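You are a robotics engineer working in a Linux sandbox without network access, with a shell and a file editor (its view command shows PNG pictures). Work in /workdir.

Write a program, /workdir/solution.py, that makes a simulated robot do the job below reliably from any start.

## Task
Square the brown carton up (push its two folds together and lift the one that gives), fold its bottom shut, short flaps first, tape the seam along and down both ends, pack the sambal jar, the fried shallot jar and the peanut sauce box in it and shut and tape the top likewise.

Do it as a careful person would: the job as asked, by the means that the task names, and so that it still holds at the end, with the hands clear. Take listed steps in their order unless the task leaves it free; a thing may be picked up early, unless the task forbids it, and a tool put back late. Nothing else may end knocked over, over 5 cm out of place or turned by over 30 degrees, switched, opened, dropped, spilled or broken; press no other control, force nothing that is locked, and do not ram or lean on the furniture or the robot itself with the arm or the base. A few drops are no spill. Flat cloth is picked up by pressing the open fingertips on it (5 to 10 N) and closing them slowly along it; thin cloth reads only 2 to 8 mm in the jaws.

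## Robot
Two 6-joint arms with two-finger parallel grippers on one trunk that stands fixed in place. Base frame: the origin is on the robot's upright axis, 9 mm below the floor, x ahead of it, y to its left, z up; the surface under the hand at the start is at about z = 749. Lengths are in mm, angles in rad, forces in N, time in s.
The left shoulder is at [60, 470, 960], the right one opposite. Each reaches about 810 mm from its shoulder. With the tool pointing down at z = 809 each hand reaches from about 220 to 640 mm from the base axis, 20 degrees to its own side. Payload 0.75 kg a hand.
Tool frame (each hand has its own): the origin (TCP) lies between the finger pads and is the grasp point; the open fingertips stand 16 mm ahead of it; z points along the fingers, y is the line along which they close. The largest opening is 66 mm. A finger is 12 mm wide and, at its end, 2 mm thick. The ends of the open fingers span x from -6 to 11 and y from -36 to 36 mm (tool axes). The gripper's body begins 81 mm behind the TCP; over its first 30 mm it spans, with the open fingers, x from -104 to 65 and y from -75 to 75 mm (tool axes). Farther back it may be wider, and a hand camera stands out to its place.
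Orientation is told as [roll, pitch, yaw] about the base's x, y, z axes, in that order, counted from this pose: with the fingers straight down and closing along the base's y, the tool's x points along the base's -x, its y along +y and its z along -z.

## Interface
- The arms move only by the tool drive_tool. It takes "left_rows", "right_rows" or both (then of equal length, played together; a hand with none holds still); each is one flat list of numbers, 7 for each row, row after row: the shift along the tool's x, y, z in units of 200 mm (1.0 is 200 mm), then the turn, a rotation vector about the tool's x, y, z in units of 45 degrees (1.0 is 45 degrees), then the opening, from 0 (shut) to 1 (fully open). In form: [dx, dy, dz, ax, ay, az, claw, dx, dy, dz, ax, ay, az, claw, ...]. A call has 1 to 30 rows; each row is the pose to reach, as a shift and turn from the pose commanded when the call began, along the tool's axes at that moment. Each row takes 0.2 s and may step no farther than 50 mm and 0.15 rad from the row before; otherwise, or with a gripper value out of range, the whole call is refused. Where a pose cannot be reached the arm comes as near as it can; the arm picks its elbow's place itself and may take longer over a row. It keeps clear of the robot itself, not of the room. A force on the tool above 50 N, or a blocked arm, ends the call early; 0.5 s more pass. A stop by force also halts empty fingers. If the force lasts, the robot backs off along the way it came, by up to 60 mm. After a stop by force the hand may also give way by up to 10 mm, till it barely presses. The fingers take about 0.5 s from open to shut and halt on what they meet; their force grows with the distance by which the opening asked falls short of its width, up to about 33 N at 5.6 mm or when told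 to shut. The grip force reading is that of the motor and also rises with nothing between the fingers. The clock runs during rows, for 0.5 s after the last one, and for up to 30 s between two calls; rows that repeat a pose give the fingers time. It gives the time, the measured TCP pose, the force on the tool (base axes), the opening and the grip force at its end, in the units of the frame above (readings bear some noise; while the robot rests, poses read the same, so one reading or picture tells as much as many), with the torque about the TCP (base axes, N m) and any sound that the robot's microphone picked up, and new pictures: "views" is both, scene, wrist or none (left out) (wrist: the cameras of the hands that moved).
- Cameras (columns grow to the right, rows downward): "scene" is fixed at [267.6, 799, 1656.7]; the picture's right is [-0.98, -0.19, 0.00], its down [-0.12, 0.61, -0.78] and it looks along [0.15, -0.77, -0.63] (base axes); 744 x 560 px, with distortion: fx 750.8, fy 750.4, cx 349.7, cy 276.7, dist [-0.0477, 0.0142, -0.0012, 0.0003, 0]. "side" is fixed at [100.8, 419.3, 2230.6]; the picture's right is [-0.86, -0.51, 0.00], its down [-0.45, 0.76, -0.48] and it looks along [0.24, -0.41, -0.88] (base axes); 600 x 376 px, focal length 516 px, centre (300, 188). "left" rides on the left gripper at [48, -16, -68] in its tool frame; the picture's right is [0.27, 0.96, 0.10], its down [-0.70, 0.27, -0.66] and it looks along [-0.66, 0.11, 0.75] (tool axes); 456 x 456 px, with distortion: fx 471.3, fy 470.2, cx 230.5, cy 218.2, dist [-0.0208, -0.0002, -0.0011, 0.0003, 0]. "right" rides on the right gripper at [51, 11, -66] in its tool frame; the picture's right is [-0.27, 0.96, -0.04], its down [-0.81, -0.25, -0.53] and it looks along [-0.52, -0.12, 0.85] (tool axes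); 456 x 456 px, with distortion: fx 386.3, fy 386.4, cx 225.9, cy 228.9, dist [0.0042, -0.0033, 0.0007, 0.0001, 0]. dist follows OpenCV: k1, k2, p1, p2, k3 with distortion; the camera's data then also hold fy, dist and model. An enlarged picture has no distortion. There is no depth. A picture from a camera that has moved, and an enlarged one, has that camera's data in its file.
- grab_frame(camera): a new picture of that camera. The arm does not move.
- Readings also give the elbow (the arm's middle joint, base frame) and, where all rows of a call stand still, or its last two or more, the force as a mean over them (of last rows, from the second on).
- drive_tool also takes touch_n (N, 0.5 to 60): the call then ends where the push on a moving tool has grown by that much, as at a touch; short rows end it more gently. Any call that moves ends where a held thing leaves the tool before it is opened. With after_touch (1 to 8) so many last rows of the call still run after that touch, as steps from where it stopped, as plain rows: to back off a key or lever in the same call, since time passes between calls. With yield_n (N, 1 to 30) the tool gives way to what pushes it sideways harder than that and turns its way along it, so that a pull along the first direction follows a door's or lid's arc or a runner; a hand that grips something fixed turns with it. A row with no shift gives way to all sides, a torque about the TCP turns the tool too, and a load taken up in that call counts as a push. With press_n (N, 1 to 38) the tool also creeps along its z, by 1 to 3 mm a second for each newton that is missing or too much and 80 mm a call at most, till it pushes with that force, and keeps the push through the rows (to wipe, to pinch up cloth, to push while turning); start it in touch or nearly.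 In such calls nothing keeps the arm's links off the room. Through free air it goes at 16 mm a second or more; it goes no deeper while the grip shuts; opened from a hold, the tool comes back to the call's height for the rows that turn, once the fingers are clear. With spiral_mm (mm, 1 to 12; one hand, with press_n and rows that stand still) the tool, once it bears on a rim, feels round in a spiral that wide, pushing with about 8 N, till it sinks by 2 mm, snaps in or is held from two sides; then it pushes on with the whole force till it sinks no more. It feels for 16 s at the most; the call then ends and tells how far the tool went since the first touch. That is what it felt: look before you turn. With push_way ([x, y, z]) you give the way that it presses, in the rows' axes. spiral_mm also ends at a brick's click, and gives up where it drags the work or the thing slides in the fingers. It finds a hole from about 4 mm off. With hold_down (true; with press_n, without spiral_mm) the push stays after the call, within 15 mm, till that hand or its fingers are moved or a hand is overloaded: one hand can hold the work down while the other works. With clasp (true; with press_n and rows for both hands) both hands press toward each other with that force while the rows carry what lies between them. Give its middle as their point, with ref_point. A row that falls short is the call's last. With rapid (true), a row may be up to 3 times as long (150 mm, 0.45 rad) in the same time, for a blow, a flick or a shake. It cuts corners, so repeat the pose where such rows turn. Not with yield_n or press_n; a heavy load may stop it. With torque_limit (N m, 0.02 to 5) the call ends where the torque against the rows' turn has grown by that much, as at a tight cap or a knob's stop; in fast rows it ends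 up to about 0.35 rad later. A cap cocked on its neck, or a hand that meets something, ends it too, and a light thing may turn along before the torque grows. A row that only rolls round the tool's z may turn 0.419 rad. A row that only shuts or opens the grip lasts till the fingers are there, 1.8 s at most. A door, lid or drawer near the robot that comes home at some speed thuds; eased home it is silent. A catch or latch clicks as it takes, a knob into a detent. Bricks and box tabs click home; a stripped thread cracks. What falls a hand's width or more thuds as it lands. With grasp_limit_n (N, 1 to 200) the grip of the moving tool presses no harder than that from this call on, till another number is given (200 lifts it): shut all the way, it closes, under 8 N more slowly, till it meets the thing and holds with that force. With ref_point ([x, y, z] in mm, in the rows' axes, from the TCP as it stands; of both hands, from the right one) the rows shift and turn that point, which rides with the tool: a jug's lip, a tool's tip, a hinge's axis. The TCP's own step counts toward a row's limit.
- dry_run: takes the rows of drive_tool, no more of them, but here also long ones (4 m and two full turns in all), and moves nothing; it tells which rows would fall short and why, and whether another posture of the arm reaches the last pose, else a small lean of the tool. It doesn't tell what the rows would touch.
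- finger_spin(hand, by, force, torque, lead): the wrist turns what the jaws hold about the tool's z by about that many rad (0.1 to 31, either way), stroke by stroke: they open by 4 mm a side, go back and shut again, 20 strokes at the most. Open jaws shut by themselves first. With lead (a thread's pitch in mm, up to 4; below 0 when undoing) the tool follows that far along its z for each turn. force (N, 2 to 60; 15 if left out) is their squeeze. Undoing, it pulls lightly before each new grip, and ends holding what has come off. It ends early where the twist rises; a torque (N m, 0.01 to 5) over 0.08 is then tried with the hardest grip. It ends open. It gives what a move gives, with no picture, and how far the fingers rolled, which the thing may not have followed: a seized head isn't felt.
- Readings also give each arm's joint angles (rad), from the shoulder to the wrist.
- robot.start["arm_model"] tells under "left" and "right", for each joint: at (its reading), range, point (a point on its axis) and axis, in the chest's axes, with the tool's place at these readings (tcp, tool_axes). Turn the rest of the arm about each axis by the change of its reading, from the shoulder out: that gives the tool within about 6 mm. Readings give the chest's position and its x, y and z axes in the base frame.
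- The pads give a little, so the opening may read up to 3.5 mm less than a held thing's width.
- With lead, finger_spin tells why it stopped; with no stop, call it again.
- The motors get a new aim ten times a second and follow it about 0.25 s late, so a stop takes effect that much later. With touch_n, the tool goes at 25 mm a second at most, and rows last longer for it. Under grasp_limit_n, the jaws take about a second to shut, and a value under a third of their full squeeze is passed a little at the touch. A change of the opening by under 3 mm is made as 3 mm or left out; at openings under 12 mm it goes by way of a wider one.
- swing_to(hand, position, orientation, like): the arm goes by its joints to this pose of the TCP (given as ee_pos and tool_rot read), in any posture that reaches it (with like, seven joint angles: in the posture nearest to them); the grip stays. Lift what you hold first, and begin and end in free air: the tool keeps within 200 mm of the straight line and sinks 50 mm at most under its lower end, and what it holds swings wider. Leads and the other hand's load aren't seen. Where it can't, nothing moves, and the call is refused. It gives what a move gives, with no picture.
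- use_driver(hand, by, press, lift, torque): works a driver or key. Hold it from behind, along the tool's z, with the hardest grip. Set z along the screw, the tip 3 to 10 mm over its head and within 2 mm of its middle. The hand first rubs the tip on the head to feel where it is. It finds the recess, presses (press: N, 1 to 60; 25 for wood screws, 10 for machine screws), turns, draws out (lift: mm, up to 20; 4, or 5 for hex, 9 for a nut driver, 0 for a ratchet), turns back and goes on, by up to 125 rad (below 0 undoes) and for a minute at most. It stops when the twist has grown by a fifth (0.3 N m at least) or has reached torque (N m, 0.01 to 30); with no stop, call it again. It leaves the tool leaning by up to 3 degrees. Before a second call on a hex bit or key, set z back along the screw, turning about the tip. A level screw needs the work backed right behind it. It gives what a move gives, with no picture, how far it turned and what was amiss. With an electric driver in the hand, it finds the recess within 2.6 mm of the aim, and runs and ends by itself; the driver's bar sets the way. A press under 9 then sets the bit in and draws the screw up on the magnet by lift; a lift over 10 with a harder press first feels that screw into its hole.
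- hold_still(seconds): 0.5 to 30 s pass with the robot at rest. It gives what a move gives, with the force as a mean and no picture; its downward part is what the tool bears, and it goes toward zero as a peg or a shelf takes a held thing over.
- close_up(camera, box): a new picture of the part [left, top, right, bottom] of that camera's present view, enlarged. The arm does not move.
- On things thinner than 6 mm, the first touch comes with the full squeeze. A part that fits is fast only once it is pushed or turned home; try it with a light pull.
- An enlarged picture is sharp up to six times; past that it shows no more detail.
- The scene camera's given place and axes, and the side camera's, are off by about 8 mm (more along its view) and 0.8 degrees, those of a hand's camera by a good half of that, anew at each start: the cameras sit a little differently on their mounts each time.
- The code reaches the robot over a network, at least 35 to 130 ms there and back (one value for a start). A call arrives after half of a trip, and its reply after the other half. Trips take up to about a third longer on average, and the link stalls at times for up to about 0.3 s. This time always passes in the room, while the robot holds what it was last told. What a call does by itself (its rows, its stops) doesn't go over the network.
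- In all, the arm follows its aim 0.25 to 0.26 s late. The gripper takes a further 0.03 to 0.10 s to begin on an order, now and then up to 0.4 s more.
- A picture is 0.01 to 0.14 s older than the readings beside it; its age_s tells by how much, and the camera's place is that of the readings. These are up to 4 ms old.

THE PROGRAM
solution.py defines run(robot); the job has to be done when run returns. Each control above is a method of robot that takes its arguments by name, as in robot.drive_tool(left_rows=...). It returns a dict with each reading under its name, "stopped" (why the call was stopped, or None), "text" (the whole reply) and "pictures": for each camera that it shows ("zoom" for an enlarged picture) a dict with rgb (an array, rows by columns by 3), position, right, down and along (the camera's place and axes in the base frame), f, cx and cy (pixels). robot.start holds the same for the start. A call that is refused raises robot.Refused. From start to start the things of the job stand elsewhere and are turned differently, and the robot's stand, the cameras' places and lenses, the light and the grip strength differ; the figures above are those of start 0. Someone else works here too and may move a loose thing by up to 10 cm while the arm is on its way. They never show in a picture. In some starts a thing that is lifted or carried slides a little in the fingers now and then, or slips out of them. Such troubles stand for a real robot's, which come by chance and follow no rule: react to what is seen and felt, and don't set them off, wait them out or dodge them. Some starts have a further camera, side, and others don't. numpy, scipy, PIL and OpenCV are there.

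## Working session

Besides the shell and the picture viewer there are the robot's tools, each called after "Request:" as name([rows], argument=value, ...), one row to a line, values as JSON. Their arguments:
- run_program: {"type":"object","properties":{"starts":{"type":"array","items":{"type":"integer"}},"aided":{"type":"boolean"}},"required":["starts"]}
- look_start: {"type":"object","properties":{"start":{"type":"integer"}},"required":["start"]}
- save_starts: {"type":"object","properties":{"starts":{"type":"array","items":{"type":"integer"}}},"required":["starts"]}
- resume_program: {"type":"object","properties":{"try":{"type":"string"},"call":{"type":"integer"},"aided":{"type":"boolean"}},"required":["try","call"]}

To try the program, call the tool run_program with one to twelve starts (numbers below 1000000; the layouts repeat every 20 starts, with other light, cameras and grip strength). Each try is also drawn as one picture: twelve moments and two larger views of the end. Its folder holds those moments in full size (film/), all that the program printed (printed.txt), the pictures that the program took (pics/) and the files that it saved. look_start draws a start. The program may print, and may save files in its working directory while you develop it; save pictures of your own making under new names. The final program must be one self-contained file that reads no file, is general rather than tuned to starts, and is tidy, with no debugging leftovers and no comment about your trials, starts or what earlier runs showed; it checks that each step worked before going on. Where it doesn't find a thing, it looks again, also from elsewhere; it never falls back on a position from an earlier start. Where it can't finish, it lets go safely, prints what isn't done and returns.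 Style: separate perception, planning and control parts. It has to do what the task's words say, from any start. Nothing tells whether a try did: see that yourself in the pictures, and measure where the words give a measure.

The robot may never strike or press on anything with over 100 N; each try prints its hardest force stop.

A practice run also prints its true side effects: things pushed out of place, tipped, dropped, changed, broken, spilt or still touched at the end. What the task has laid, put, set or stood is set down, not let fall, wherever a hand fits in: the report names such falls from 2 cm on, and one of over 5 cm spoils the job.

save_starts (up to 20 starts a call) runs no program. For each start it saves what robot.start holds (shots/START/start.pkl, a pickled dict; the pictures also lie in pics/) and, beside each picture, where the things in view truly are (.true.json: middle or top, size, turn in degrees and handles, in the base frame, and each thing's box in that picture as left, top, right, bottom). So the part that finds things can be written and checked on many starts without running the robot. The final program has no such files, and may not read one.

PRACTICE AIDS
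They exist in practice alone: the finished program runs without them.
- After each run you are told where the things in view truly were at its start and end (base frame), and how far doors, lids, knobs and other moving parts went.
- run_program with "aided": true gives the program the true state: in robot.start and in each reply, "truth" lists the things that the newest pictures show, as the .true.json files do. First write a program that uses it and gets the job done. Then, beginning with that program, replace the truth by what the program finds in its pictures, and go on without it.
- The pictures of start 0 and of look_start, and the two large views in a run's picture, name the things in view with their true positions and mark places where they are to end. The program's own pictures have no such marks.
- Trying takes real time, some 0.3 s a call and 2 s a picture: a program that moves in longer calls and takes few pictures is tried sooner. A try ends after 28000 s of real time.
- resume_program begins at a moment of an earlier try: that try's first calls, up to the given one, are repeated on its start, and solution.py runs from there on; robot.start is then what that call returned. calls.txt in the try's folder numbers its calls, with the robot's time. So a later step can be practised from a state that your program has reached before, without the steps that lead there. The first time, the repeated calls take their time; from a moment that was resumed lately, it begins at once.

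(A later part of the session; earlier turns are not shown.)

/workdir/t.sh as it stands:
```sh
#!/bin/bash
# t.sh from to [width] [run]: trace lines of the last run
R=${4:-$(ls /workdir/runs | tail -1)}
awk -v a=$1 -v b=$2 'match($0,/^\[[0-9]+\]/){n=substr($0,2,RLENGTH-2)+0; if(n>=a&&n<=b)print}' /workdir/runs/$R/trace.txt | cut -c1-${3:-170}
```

```bash
cd /workdir && ./t.sh 306 385 200 056_start9 | sed 's/run_ta://;s/ t0//;s/ s0//;s/ f(90,90,90,90)//;s/ y-64//' | grep -v "|l" | cut -c1-135
```

```text
[309] C(415,-57,859) f(87,51,87,51) |r e(1,-1,1) p(0,0,0) o60 
[310] C(415,-57,859) f(87,51,87,51) |r e(1,-1,1) p(0,0,0) o66 
[313] grip_g:2362 C(415,-57,859) f(87,51,87,51) |r e(1,-1,1) p(0,0,0) o44 
[314] grip_g:2362 C(415,-57,859) f(87,51,87,51) |r e(0,-1,1) p(0,0,0) o44 
[315] grip_g:2363 C(415,-57,859) f(87,51,87,51) |r e(1,-1,0) p(0,0,0) o44 
[317] grip_g:2367 C(415,-57,859) f(87,51,87,51) |r e(-1,0,0) p(0,0,0) o44 
[318] grip_g:2368 C(415,-57,859) f(87,51,87,51) |r e(-1,0,0) p(0,0,0) o22 
[319] tape_s:2390 C(415,-57,859) f(87,51,87,51) |r e(33,-56,-179) p(0,0,0) o22 rigid(507,-90,-19) true(517,-97,-31) tw(0,5) 
[320] tape_s:2390 C(415,-57,859) f(87,51,87,51) |r e(-1,-1,-1) p(0,0,0) o22 rigid(421,-159,-8) true(436,-166,-8) tw(0,5) 
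[325] 2445 C(415,-57,859) |r e(1,-1,-5) p(0,0,0) o22 rigid(145,3,-4) true(145,14,-1) tw(0,5) 
[326] 2446 C(415,-57,859) |r e(1,-1,2) p(0,0,0) o22 rigid(146,6,3) true(146,16,7) tw(0,5) 
[327] 2446 C(415,-57,859) |r e(-1,1,-1) p(0,0,0) o22 rigid(143,5,1) true(144,16,4) tw(1,5) 
[328] 2446 C(415,-57,859) |r e(0,-1,-1) p(0,0,0) o22 rigid(145,4,0) true(146,14,3) tw(0,5) 
[329] 2446 C(415,-57,859) |r e(-1,2,2) p(0,0,0) o22 rigid(143,6,4) true(143,17,7) tw(0,5) 
[330] 2447 C(415,-57,859) |r e(0,-1,0) p(0,0,0) o22 rigid(117,5,2) true(118,14,4) tw(1,5) 
[331] 2447 C(415,-57,859) |r e(-2,3,-1) p(-2,4,0) o22 rigid(111,4,1) true(114,16,4) tw(1,5) 
[332] 2447 C(415,-57,859) |r e(-4,5,-1) p(-2,4,0) o22 rigid(106,2,3) true(115,15,5) tw(3,5) 
[333] 2447 C(415,-57,859) |r e(-6,8,0) p(-2,5,0) o22 rigid(102,2,9) true(114,13,9) tw(4,5) 
[334] 2447 C(416,-58,859) |r e(-8,10,0) p(-3,5,0) o23 rigid(98,1,11) true(115,12,11) tw(6,5) 
[335] 2447 C(416,-58,859) |r e(-9,12,-1) p(-3,6,0) o23 rigid(94,0,13) true(115,11,13) tw(7,5) rip
[336] 2447 C(416,-58,859) |r e(-10,14,-3) p(-3,6,0) o23 rigid(91,-1,31) true(115,9,30) tw(8,4) 
[337] 2447 C(416,-58,859) |r e(-15,19,6) p(-3,6,0) o23 rigid(82,0,58) true(106,11,57) tw(8,4) rip
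[338] 2448 C(416,-58,859) |r e(-3,4,7) p(0,0,0) o22 rigid(110,6,57) true(112,12,56) tw(1,3) 
[339] 2448 C(416,-58,859) |r e(0,0,-2) p(0,0,0) o22 rigid(90,3,70) true(92,10,69) tw(1,4) 
[340] 2448 C(416,-58,859) |r e(0,-1,-1) p(0,0,0) o22 rigid(91,4,72) true(93,10,71) tw(1,3) 
[341] 2449 C(416,-58,859) |r e(0,0,2) p(0,0,0) o22 rigid(91,6,64) true(93,13,63) tw(1,3) 
[342] 2449 C(416,-58,859) |r e(0,1,2) p(0,0,-7) o22 rigid(91,7,64) true(93,14,63) tw(1,4) rip
[343] 2449 C(416,-58,859) |r e(4,-3,2) p(0,0,-7) o22 rigid(76,7,63) true(77,13,63) tw(0,3) rip
[344] 2449 C(416,-58,859) |r e(3,-3,2) p(0,0,-7) o22 rigid(56,7,63) true(56,12,63) tw(0,3) rip
[345] 2449 C(416,-58,859) |r e(3,-2,2) p(0,0,-7) o22 rigid(34,7,63) true(36,14,63) tw(1,4) rip
[346] 2449 C(416,-58,859) |r e(4,-2,2) p(0,0,-7) o22 rigid(14,8,63) true(15,13,63) tw(1,3) rip
[353] 2456 C(416,-58,859) |r e(4,-2,2) p(0,0,-7) o22 rigid(-7,7,63) true(-7,14,63) tw(0,3) rip
[354] 2456 C(416,-58,859) |r e(4,-2,2) p(0,0,-7) o22 rigid(-27,7,63) true(-27,13,63) tw(0,3) rip
[355] 2456 C(416,-58,859) |r e(4,-2,2) p(0,0,-7) o22 rigid(-46,7,63) true(-47,15,63) tw(0,4) rip
[356] 2456 C(416,-58,859) |r e(4,-3,2) p(0,0,-7) o22 rigid(-66,7,63) true(-66,15,63) tw(0,3) rip
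[357] 2456 C(416,-58,859) |r e(4,-3,2) p(0,0,-7) o22 rigid(-86,7,63) true(-87,14,63) tw(0,3) rip
[358] 2457 C(416,-58,859) |r e(1,-1,2) p(0,0,0) o22 rigid(-90,5,63) true(-89,14,63) tw(0,4) 
[359] 2457 C(416,-58,859) |r e(0,0,-4) p(0,0,0) o22 rigid(-125,3,39) true(-123,9,41) tw(0,3) 
[360] 2457 C(416,-58,859) |r e(1,-1,-3) p(0,0,0) o22 rigid(-123,3,41) true(-122,10,42) tw(0,3) 
[361] 2457 C(416,-58,859) |r e(0,0,6) p(0,0,0) o22 rigid(-126,4,49) true(-126,10,50) tw(0,3) 
[362] 2457 C(416,-58,859) |r e(0,-1,-4) p(0,0,0) o22 rigid(-124,3,40) true(-124,11,41) tw(0,3) 
[363] 2457 C(416,-58,859) |r e(0,0,-1) p(0,0,0) o22 rigid(-125,4,44) true(-124,12,44) tw(0,3) 
[364] 2458 C(416,-58,859) |r e(-2,2,-1) p(0,0,0) o22 rigid(-118,4,43) true(-117,12,42) tw(0,3) 
[365] 2458 C(416,-58,859) |r e(10,-4,1) p(2,-4,0) o23 rigid(-107,9,45) true(-116,14,33) tw(-5,2) 
[366] 2458 C(416,-58,859) |r e(12,-6,-1) p(2,-4,0) o23 rigid(-103,9,42) true(-117,15,23) tw(-7,3) 
[367] 2458 C(416,-58,859) |r e(15,-7,-2) p(2,-5,0) o24 rigid(-99,10,39) true(-117,13,17) tw(-9,2) 
[368] 2458 C(416,-58,859) |r e(17,-9,-6) p(3,-5,0) o24 rigid(-96,10,34) true(-115,15,9) tw(-10,2) 
[369] 2458 C(416,-58,859) |r e(21,-11,-3) p(3,-6,0) o25 rigid(-93,12,33) true(-117,19,4) tw(-12,3) 
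[370] 2458 C(416,-58,859) |r e(22,-10,-1) p(3,-6,0) o25 rigid(-93,13,18) true(-116,20,-11) tw(-12,3) 
[371] 2458 C(416,-58,859) |r e(22,-11,-1) p(3,-6,0) o25 rigid(-92,12,1) true(-117,19,-29) tw(-12,3) 
[372] 2461 C(416,-58,859) |r e(24,-12,-3) p(2,-4,0) o25 rigid(-89,14,11) true(-121,20,-14) tw(-13,2) 
[373] 2461 C(416,-58,859) |r e(20,-11,-3) p(2,-4,0) o25 rigid(-91,12,11) true(-125,19,-10) tw(-13,3) 
[374] 2461 C(416,-58,859) |r e(16,-10,0) p(2,-4,0) o25 rigid(-92,11,12) true(-130,19,-4) tw(-13,3) 
[375] 2461 C(416,-58,859) |r e(14,-9,2) p(2,-4,0) o25 rigid(-95,12,14) true(-132,20,2) tw(-12,3) 
[376] 2461 C(416,-58,859) |r e(11,-8,4) p(2,-4,0) o25 rigid(-96,11,15) true(-135,17,7) tw(-12,3) 
[377] 2464 C(416,-58,859) |r e(1,-1,-4) p(0,0,0) o25 rigid(-125,3,5) true(-163,7,-11) tw(-13,2) 
[378] 2465 C(416,-58,859) |r e(0,0,-4) p(0,0,0) o25 rigid(-144,3,126) true(-183,6,117) tw(-12,2) snap
[381] tape_s:2403 C(415,-57,859) |r e(0,0,-3) p(0,0,0) o22 rigid(419,-160,-11) true(425,-161,-15) tw(-1,2) 
[382] tape_s:2404 C(415,-57,859) |r e(-50,118,49) p(0,0,0) o22 rigid(510,-91,-22) true(515,-91,-30) tw(0,3) 
[383] tape_s:2404 C(415,-57,859) |r e(2,4,0) p(0,0,0) o22 rigid(572,-101,-90) true(568,-102,-90) tw(0,0) 
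[384] leave_:2374 C(415,-57,859) |r e(2,3,0) p(0,0,0) o22 
[385] leave_:2374 C(415,-57,859) |r e(1,4,0) p(0,0,0) o44 
```

```bash
cd /workdir && ls && wc -l src/*.py && cat b.sh
```

```text
__pycache__
b.sh
exp
l.sh
ls.sh
mk.sh
mont.py
old
pics
runs
shots
solution.py
src
start0
t.sh
tmp
   168 src/a_geometry.py
   183 src/b_kinematics.py
   233 src/c_control.py
   247 src/d_vision.py
    91 src/dev.py
   274 src/e2_wire.py
    67 src/e2x_table.py
   114 src/e_calib.py
   145 src/f_model.py
   176 src/g_route.py
   173 src/h2_eyes.py
   295 src/h_plan.py
   393 src/i_skills.py
   170 src/j_job.py
  2729 total
#!/bin/bash
# b.sh harness.py [resume state path or -] [stop step]
cd /workdir; R=None; [ -n "$2" ] && [ "$2" != - ] && R="'$2'"; echo "RESUME=$R; STOP=${3:-None}" > tmp/cfg.py
cat src/a_geometry.py src/b_kinematics.py src/c_control.py src/f_model.py src/d_vision.py src/e_calib.py src/e2*.py src/g_route.py src/h_plan.py src/h2*.py src/i_skills.py src/j_job.py src/dev.py tmp/cfg.py $1 2>/dev/null > solution.py; python3 -m py_compile solution.py
```

```bash
cd /workdir && cat src/i_skills.py
```

```text
# ======================================================================================
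# Control: the skills
# ======================================================================================

class Skills:
    """What the hands do to the things. Each skill begins and ends with empty hands in free air."""

    def __init__(self, rig, eyes):
        self.rig, self.eyes, self.scene = rig, eyes, eyes.scene

    def space(self, hand, *but, opening=OPENING):
        """What a hand has to keep clear of while it works on some things."""
        other = OTHER[hand]
        return Space(self.rig, hand, self.scene.boxes(*but), self.rig.arms[other].joints(REST[other]), opening)

    def begin(self, hand, reach, opening=None, speed=220.):
        """Bring a hand to the first pose of a reach."""
        require(reach.rating > 0, f"the {hand} hand cannot reach its work")
        if opening is not None:
            self.rig.open(hand, opening)
        travel(self.rig, hand, reach.posture, self.scene.boxes(), speed)

    def begin_at_carton(self, hand, poses, opening):
        self.begin(hand, best_reach(self.space(hand, "carton", *self.scene.packed, opening=opening), [poses]), opening)

    def back_off(self):
        """After a mishap, stop pushing, let go and draw the hands back from whatever they are near."""
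        rig, self.scene.in_hand = self.rig, None
        with contextlib.suppress(Trouble):
            rig.relax(*HANDS)
        for hand in HANDS:
            with contextlib.suppress(Trouble):
                if rig.drives[hand].held is not None or 1 < rig.opening(hand) < 30:
                    rig.release(hand, max(44, min(rig.opening(hand) + 14, OPENING)))
                if Space(rig, hand, self.scene.boxes()).clearance(rig.drives[hand].goal) < 20:
                    rig.move_by(hand, 30 * UP - 60 * rig.goal(hand)[:3, 2], 60)

    # ---- The goods

    def pull_box(self):
        """Draw the box, which neither hand can grasp where it is, nearer."""
        rig, scene = self.rig, self.scene
        hand, reach, there = plan_pull(scene, {h: self.space(h, BOX) for h in HANDS}, scene.goods[BOX])
        self.eyes.rest(OTHER[hand])
        self.begin(hand, reach, OPENING)
        rig.settle(hand)
        self.eyes.check_good(BOX, hand)
        rig.move({hand: reach.poses[1]}, 40, opening=24)
        rig.press({hand: -7 * UP})
        rig.move({hand: reach.poses[2]}, 50)
        rig.relax(hand)
        scene.goods[BOX] = there
        rig.move_by(hand, 60 * UP)

    def carry(self, plan):
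        """Take a good by one reach and set it down by another; where that fails, set it back."""
        rig, scene, name = self.rig, self.scene, plan.there.name
        hand, pick, put = plan.hand, plan.pick, plan.put
        require(put.rating > 0, f"the {name} cannot be set down where it should")
        planned = scene.goods[name].pose
        self.begin(hand, pick, OPENING)
        rig.move({hand: pick.poses[1]}, settle=True)
        good = self.eyes.check_good(name, hand)
        above, _, hover, grasp = (good.pose @ inv(planned) @ pose for pose in pick.poses)
        rig.move({hand: [hover, grasp]}, 50)
        width = rig.grip(hand, 20 if good.round else 15)
        rig.take(hand, good.spheres(), .2, good.box().pose[:3, 3], good.pose[:3, 3])
        require(.6 * good.size[1] < width < good.size[1] + 8, f"the fingers missed the {name}")
        rig.move({hand: above})
        require(rig.holds(hand), f"the {name} slipped from the fingers")
        lifted, scene.in_hand = rig.drives[hand].goal, name
        try:
            self.begin(hand, put, speed=160)
            self.set_down(hand, put.poses, replace(good, pose=plan.there.pose))
        finally:
            if rig.holds(hand):
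                rig.move({hand: shift(max(0, put.poses[0][2, 3] - rig.goal(hand)[2, 3]) * UP) @ rig.goal(hand)})
                travel(rig, hand, lifted, scene.boxes(), 160)
                self.set_down(hand, [above, hover, grasp], good)

    def set_down(self, hand, poses, good):
        """Lower a held good through some poses till it is felt to be borne, let go and go back."""
        rig = self.rig
        rig.settle(hand)
        for pose in [*poses[1:-1], shift(14 * UP) @ poses[-1]]:
            rig.move({hand: pose}, 90)
            require(rig.holds(hand), f"the {good.name} slipped from the fingers")
            require(rig.lag(hand)[2] < 9, f"the {good.name} meets something on its way down")
        hanging = rig.lag(hand)[2]
        for depth in (4, 9, 14):
            if rig.lag(hand)[2] < hanging + 3:
                rig.move({hand: shift(-depth * UP) @ poses[-1]}, 30)
        require(rig.lag(hand)[2] >= hanging + 3, f"nothing bears the {good.name}")
        rig.release(hand, min(rig.opening(hand) + 14, OPENING))
        self.scene.goods[good.name], self.scene.in_hand = good, None
        rig.move({hand: poses[-2::-1]}, 120)

    # ---- The flat carton

    def drag_carton(self):
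        """Slide the flat carton under the fingertips to where it is squared up."""
        rig, way = self.rig, plan_drag(self.scene)
        holds = [tips_at(vec(0, 0, 10 + 6 * np.sin(tilt)), aim(lean(Y, tilt), y=side * X))
                 for tilt in rad([0, 14]) for side in (-1, 1)]
        reach = best_reach(self.space("right", "carton"),
                           [[shift(40 * UP) @ way[0] @ hold, *[pose @ hold for pose in way]] for hold in holds], 8)
        self.begin("right", reach, OPENING)
        rig.settle("right")
        self.eyes.check_carton("right")
        rig.move({"right": reach.poses[1]}, 40)
        rig.press({"right": -8 * UP})
        rig.move({"right": reach.poses[2:]}, 70)
        self.scene.carton = Carton.lying(station(SQUARING, self.scene.table), self.scene.carton.skew)
        rig.relax("right")
        rig.move_by("right", 70 * UP)

    def square_carton(self):
        """Push the folds together, lift the right one and lay the tube over till its creases keep it square."""
        rig, base = self.rig, self.scene.carton.base(self.scene.table)
        length = base[:3, 0]

        def low(place, height):
            return scoop_pose(base, place, height, lean(-X, rad(45)))

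        def swung(angle, toward, rise=2.6):
            return scoop_pose(base, hinge + 140 * np.cos(rad(angle)), rise + 140 * np.sin(rad(angle)), toward)

        stop = [stop_pose(base, rad(tilt)) for tilt in (24, 32, 42, 50, 50)]
        self.begin_at_carton("left", [shift(40 * UP) @ stop[0]], OPENING)
        self.begin_at_carton("right", [low(262, 40)], OPENING)
        rig.settle(*HANDS)
        self.eyes.check_carton(*HANDS)
        rig.move({"left": stop[0], "right": low(262, 1.4)}, 40)
        rig.press({"left": -10 * UP, "right": -5 * UP})
        base = shift(np.clip(rig.lag("right")[2], -4, 4) * UP) @ base
        rig.move({"right": low(262, 16)}, 40, push={"right": 0 * UP})
        rig.move({"right": low(252, 7.5)}, 40, settle=True)
        rig.move({"right": low(234, 7.5)}, 30)
        hinge = 94 + rig.lag("right") @ length
        for angle, force in ((3, 10), (6, 14), (12, 13), (20, 9), (32, 5)):
            rig.move({"right": swung(angle, lean(-X, rad(45)))}, 40, push={"right": -force * length})
        for (angle, force, tilt), pose in zip(((50, 3, 35), (70, 2, 22), (85, 2, 12), (98, 2, 5)), stop[1:]):
            rig.move({"left": pose, "right": swung(angle, lean(-X, rad(tilt)))}, 50,
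                     push={"left": -4 * UP, "right": -force * length})
        rig.move({"right": swung(98, -UP)}, 50, push={"right": -2 * length - 10 * UP})
        rig.relax("left")
        rig.move_by("left", 150 * UP - 130 * length)
        over = [swung(angle, lean(Y, rad(15)), 6) for angle in np.linspace(100, 133, 6)]
        rig.move({"right": over[1:]}, 50, push={"right": -length - 4 * UP})
        rig.wait(12)
        rig.move({"right": over[::-1]}, 50, push={"right": -2 * UP})
        rig.move({"right": swung(96, lean(Y, rad(15)), 26)}, 50, push={"right": 0 * UP})
        rig.move_by("right", 50 * UP)
        self.scene.carton = Carton.lying(self.scene.carton.base(self.scene.table), 0.)

    # ---- The squared carton

    def clasp_carton(self, goal, rolls, lift, hold, force=8.):
        """Take the carton by its short walls between both hands and set it down at a pose."""
        rig, start = self.rig, self.scene.carton.pose
        spaces = {h: self.space(h, "carton", *self.scene.packed, opening=60) for h in HANDS}
        plan = plan_clasp(spaces, start, goal, rolls, lift, *hold)

        def part(index):
            return {h: plan[h].poses[index] for h in HANDS}

        def squeeze(pose):
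            return {h: -force * END[h] * pose[:3, 0] for h in HANDS}

        for hand in HANDS:
            self.begin(hand, plan[hand], 60)
        rig.settle(*HANDS)
        self.eyes.check_carton(*HANDS)
        rig.move(part(1), 40)
        rig.press(squeeze(start))
        rig.move(part(2), 60)
        rig.move(part(slice(3, -3)), 80, push=squeeze(goal))
        rig.move(part(-3), 50)
        self.scene.carton = replace(self.scene.carton, pose=goal)
        rig.relax(*HANDS)
        rig.move(part(slice(-2, None)), 60)

    def shift_carton(self, goal):
        """Carry the empty carton to a pose, or slide the full one there."""
        if self.scene.packed:
            self.clasp_carton(goal, [0], 0, (Y, 20 * UP), 11)
        else:
            self.clasp_carton(goal, [0], 15, (Y, (20 if self.scene.carton.shut(LOWER) else 5) * UP))

    def fold_flaps(self):
        """Fold the upper short flaps in and the long ones over them, and hold those down till their creases set.

        Short flaps that are let go spring up and block the long ones. So each hand holds one
        down with a finger while its other finger brings the far long flap over it.
        """
        rig, carton = self.rig, self.scene.carton
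        length = carton.pose[:3, 0]

        def straddle(hand, keys):
            return [straddle_pose(carton, hand, place, rad(roll), opening) for place, roll, opening in keys]

        def both(keys, inward, down):
            rig.move({h: straddle(h, keys) for h in HANDS}, 40, opening=keys[-1][2],
                     push={h: -END[h] * inward * length - down * UP for h in HANDS})

        def short(*arc):
            return [(on_short_flap(rad(angle), lever), 12, OPENING) for angle, lever in arc]

        def withdraw(hand):
            rig.move({hand: straddle(hand, [(held, 78, 60)])}, 40, opening=60, push={hand: -5 * UP})
            rig.move({hand: straddle(hand, [((84, 8), 78, 60)])}, 30, push={hand: 0 * UP})
            rig.move({hand: straddle(hand, [((135, 22), 78, 60), ((150, 90), 60, 60)])}, 80)

        def lay_flat(hand, side, first, offset, toward):
            angles = np.linspace(first, np.pi / 2, int((np.pi / 2 - first) / .3) + 2)
            clear = 22 + 30 * max(0, -np.sin(first))
            ways = []
            for R in (aim(toward, x=-UP), aim(toward, x=UP)):
                near = flap_poses(carton, side, [first], (clear, offset, 56), R)[0]
                ways.append([near @ shift(-45 * UP), near, *flap_poses(carton, side, angles, (6, offset, 50), R)])
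            reach = best_reach(self.space(hand, "carton", *self.scene.packed, opening=0), ways)
            self.begin(hand, reach, 0)
            rig.settle(hand)
            rig.move({hand: reach.poses[1:3]}, 60)
            for pose, angle in zip(reach.poses[3:], angles[1:]):
                rig.move({hand: pose}, 60, push={hand: -3 * carton.flap(side, angle)[:3, 0]})
            rig.press({hand: -11 * UP})

        held, first = (74, -4), [((135, 40), 12, OPENING)]
        for hand in HANDS:
            self.begin_at_carton(hand, straddle(hand, first + [(held, 12, OPENING), (held, 78, 42)]), OPENING)
        rig.settle(*HANDS)
        self.eyes.check_carton(*HANDS)
        both(short((0, 45)), 0, 0)
        both(short((20, 45)), 3.5, 1)
        both(short((35, 43), (50, 40)), 3, 3.5)
        both(short((65, 36), (80, 30), (100, 26)), -1, 9)
        both([(held, 43, OPENING)], 0, 10)
        both([(held, 66, 56)], 0, 11)
        both([(held, 78, 42)], 0, 11)
        near_flap = carton.flaps[UPPER, NEAR]
        carton.flaps[UPPER] = rad(90), rad(52), rad(90), near_flap
        rig.press({"right": -14 * UP})
        withdraw("left")
        lay_flat("left", NEAR, near_flap, 0, lean(along(rad(45)), rad(42)))
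        carton.flaps[UPPER, NEAR] = rad(90)
        withdraw("right")
        carton.flaps[UPPER, FAR] = rad(30)
        lay_flat("right", FAR, rad(30), -45, lean(along(rad(190)), rad(42)))
        rig.wait(12)
        rig.move({h: flap_poses(carton, side, rad([75, 60, 45]), (8, offset, 50), inv(carton.pose)[:3, :3] @ rig.goal(h)[:3, :3])
                  for h, side, offset in (("left", NEAR, 0), ("right", FAR, -45))}, 40, push={h: 0 * UP for h in HANDS})
        rig.move({h: shift(50 * UP + 40 * END[h] * length) @ rig.goal(h) for h in HANDS})
        carton.flaps[UPPER] = rad([88, 52, 88, 52])

    def open_near_flap(self):
        """Bend the near long flap outward to let a hand in, holding the carton by the far one."""
        rig, carton = self.rig, self.scene.carton
        pinch = flap_poses(carton, FAR, [carton.flaps[UPPER, FAR]], (0, 15, 26), aim(lean(X, rad(20)), y=Y))[0]
        first, R = carton.flaps[UPPER, NEAR], aim(lean(-X, rad(35)), y=-Y)
        angles = np.linspace(first, rad(-100), 7)
        outside = shift(-OPENING / 2 * carton.pose[:3, 1])
        inside, *arc = (outside @ pose for pose in flap_poses(carton, NEAR, [first], (-20, 5, 55), R)
                        + flap_poses(carton, NEAR, angles, (-3, 5, 55), R))
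        self.begin_at_carton("left", [shift(75 * UP) @ pinch, pinch], 50)
        self.begin_at_carton("right", [shift(45 * UP) @ inside, *arc], OPENING)
        rig.settle(*HANDS)
        self.eyes.check_carton(*HANDS)
        rig.move({"left": pinch, "right": inside}, 70)
        rig.grip("left")
        rig.move({"left": pinch, "right": arc[0]}, 50, push={"left": -6 * UP})
        for pose, angle in zip(arc[1:], angles[1:]):
            force = 3.5 * carton.flap(NEAR, angle)[:3, 0]
            rig.move({"left": pinch, "right": pose}, 50, push={"left": -6 * UP - level(force), "right": force})
        rig.wait(10)
        rig.move({"left": [pinch] * 4, "right": arc[-2:-6:-1]}, 50, push={"left": -3 * UP, "right": 0 * UP})
        rig.release("left", 50)
        rig.move({h: shift(80 * UP) @ rig.goal(h) for h in HANDS})
        carton.flaps[UPPER, NEAR] = rad(-58)

    # ---- The tape gun

    def grip_gun(self, reach, mass):
        """Shut the right hand on the gun's handle, by a reach that was planned for the gun as last seen."""
        rig, scene = self.rig, self.scene
        self.begin("right", reach, 44)
        rig.settle("right")
        gun = self.eyes.check_gun()
        if scene.gun_home is None:
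            scene.gun_home = gun.pose
        rig.move({"right": [shift(z * UP) @ gun.pose @ Gun.GRASP for z in (50, 0)]}, 50)
        width = rig.grip("right")
        rig.take("right", gun.spheres(), mass, *apply(gun.pose, [Gun.BALANCE, Gun.ROLLER]))
        require(15 < width < 28, "the fingers missed the gun's handle")
        scene.in_hand = "gun"

    def leave_gun(self, pose):
        self.rig.release("right", 44)
        self.scene.gun, self.scene.in_hand = Gun(pose), None
        self.rig.move_by("right", 80 * UP)

    def slide_gun(self, goal):
        """Slide the gun over the table to a pose."""
        way = [blend(self.scene.gun.pose, goal, t) @ Gun.GRASP for t in np.linspace(0, 1, 5)]
        self.grip_gun(best_reach(self.space("right", "gun", opening=44), [[shift(70 * UP) @ way[0], *way]]), 0)
        self.rig.move({"right": way[1:]}, 80)
        self.leave_gun(goal)

    def tape_seam(self):
        """Pick the gun up till it hangs from the right hand, tape the upper seam and lay the gun down again."""
        rig, scene = self.rig, self.scene
        lift = plan_gun_lift(self.space("right", "gun", opening=44), scene.gun, scene.table)
        self.grip_gun(lift, Gun.MASS)
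        rig.move({"right": lift.poses[2:]}, 90)
        require(rig.holds("right"), "the gun slipped from the fingers")
        hanging = rig.drives["right"].goal
        try:
            return self.run_tape(Gun.GRASP)
        except Trouble:
            rig.relax(*HANDS)
            for hand in HANDS:
                with contextlib.suppress(Trouble):
                    rig.move_by(hand, 60 * UP, 60)
            raise
        finally:
            if rig.holds("right"):
                travel(rig, "right", hanging, scene.boxes(), 150)
                rig.move({"right": lift.poses[:0:-1]}, 80)
                self.leave_gun(lift.poses[1] @ inv(Gun.GRASP))

    def run_tape(self, grasp):
        """With the gun in hand, tape up the right end, along the seam and down the left end, and cut the tape.

        Tells whether one whole strip was heard to come off the roll.
        """
        rig, scene, carton = self.rig, self.scene, self.scene.carton
        length = carton.pose[:3, 0]
        wall, top = Carton.OUTER[[0, 2]] + Gun.ROLLER_RADIUS

        def poses(*keys):
            return [taping_pose(carton, place, height, rad(pitch)) @ grasp for place, height, pitch in keys]

        def hop(*keys):
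            """The roller would catch in the notch at a corner, so it goes round through the air."""
            rig.relax("right")
            rig.move({"right": poses(*keys)}, 70, settle=True)

        def lay(keys, toward, force):
            """Roll on from key to key. Where no tape is heard to come off the roll, press harder a little farther on."""
            before, onward, urge = rig.sounds.count("rip"), unit((keys[1] - keys[0]) * [1, 1, 0]), 0
            rig.move({"right": poses(keys[0])}, 30)
            for laid, key in enumerate(keys):
                while rig.sounds.count("rip") - before <= laid:
                    rig.move({"right": poses(key + 3 * urge * onward)}, 30, push={"right": (force + .7 * urge) * toward})
                    if urge == 4 or rig.sounds.count("rip") - before > laid:
                        break
                    urge += 1

        rising = np.linspace((wall, 2, -4), (wall, 39, -4), 3)
        seam = np.linspace((90, top, -4), (-92, top, -10), 10)
        falling = np.linspace((-wall, 44, -60), (-wall, 10, -60), 3)
        rig.sounds = ""
        self.begin_at_carton("left", [astride_pose(carton, 55), astride_pose(carton, 0)], OPENING)
        rig.settle("left")
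        self.eyes.check_carton("left")
        rig.move({"left": astride_pose(carton, 0)}, 40, push={"left": -14 * UP})
        carton.flaps[UPPER] = np.pi / 2
        way = poses(rising[0] + 28 * X, seam[0], seam[-1], *falling)
        self.begin("right", best_reach(self.space("right", "carton", *scene.packed, opening=22), [way]), speed=150)
        rig.settle("right")
        lay(rising, -length, 4)
        hop((wall + 3, top, -4), (wall - 5, top + 12, -4), seam[0] + 11 * Y)
        lay(seam[:5], -UP, 7)
        rig.move({"left": astride_pose(carton, 12)}, 30, push={"left": 0 * UP})
        rig.move_by("left", 60 * UP - 40 * length)
        self.begin_at_carton("left", [steadying_pose(carton, 33), steadying_pose(carton, 0)], 0)
        rig.settle("left")
        rig.move({"left": steadying_pose(carton, 0)}, 40)
        rig.press({"left": -12 * UP})
        lay(seam[5:], -UP, 7)
        hop(seam[-1] + 13 * Y, (-105, top + 15, -55), (-wall - 10, top + 6, -60), falling[0] - 10 * X)
        lay(falling, length, 4)
        cuts = rig.sounds.count("snap")
        for pitch in (-48, -41, -34, -27, -20):
            rig.move({"right": poses((*falling[-1, :2], pitch))}, 30, push={"right": 4 * length})
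            if rig.sounds.count("snap") > cuts:
                break
        rig.move({"right": poses((-wall - 12, 10, -35))}, 30, push={"right": 0 * UP})
        rig.move({"right": poses((-wall - 30, 130, -25))})
        rig.relax("left")
        rig.move({"left": steadying_pose(carton, 70)})
        return rig.sounds.count("rip") >= len([*rising, *seam, *falling]) and not cuts
```

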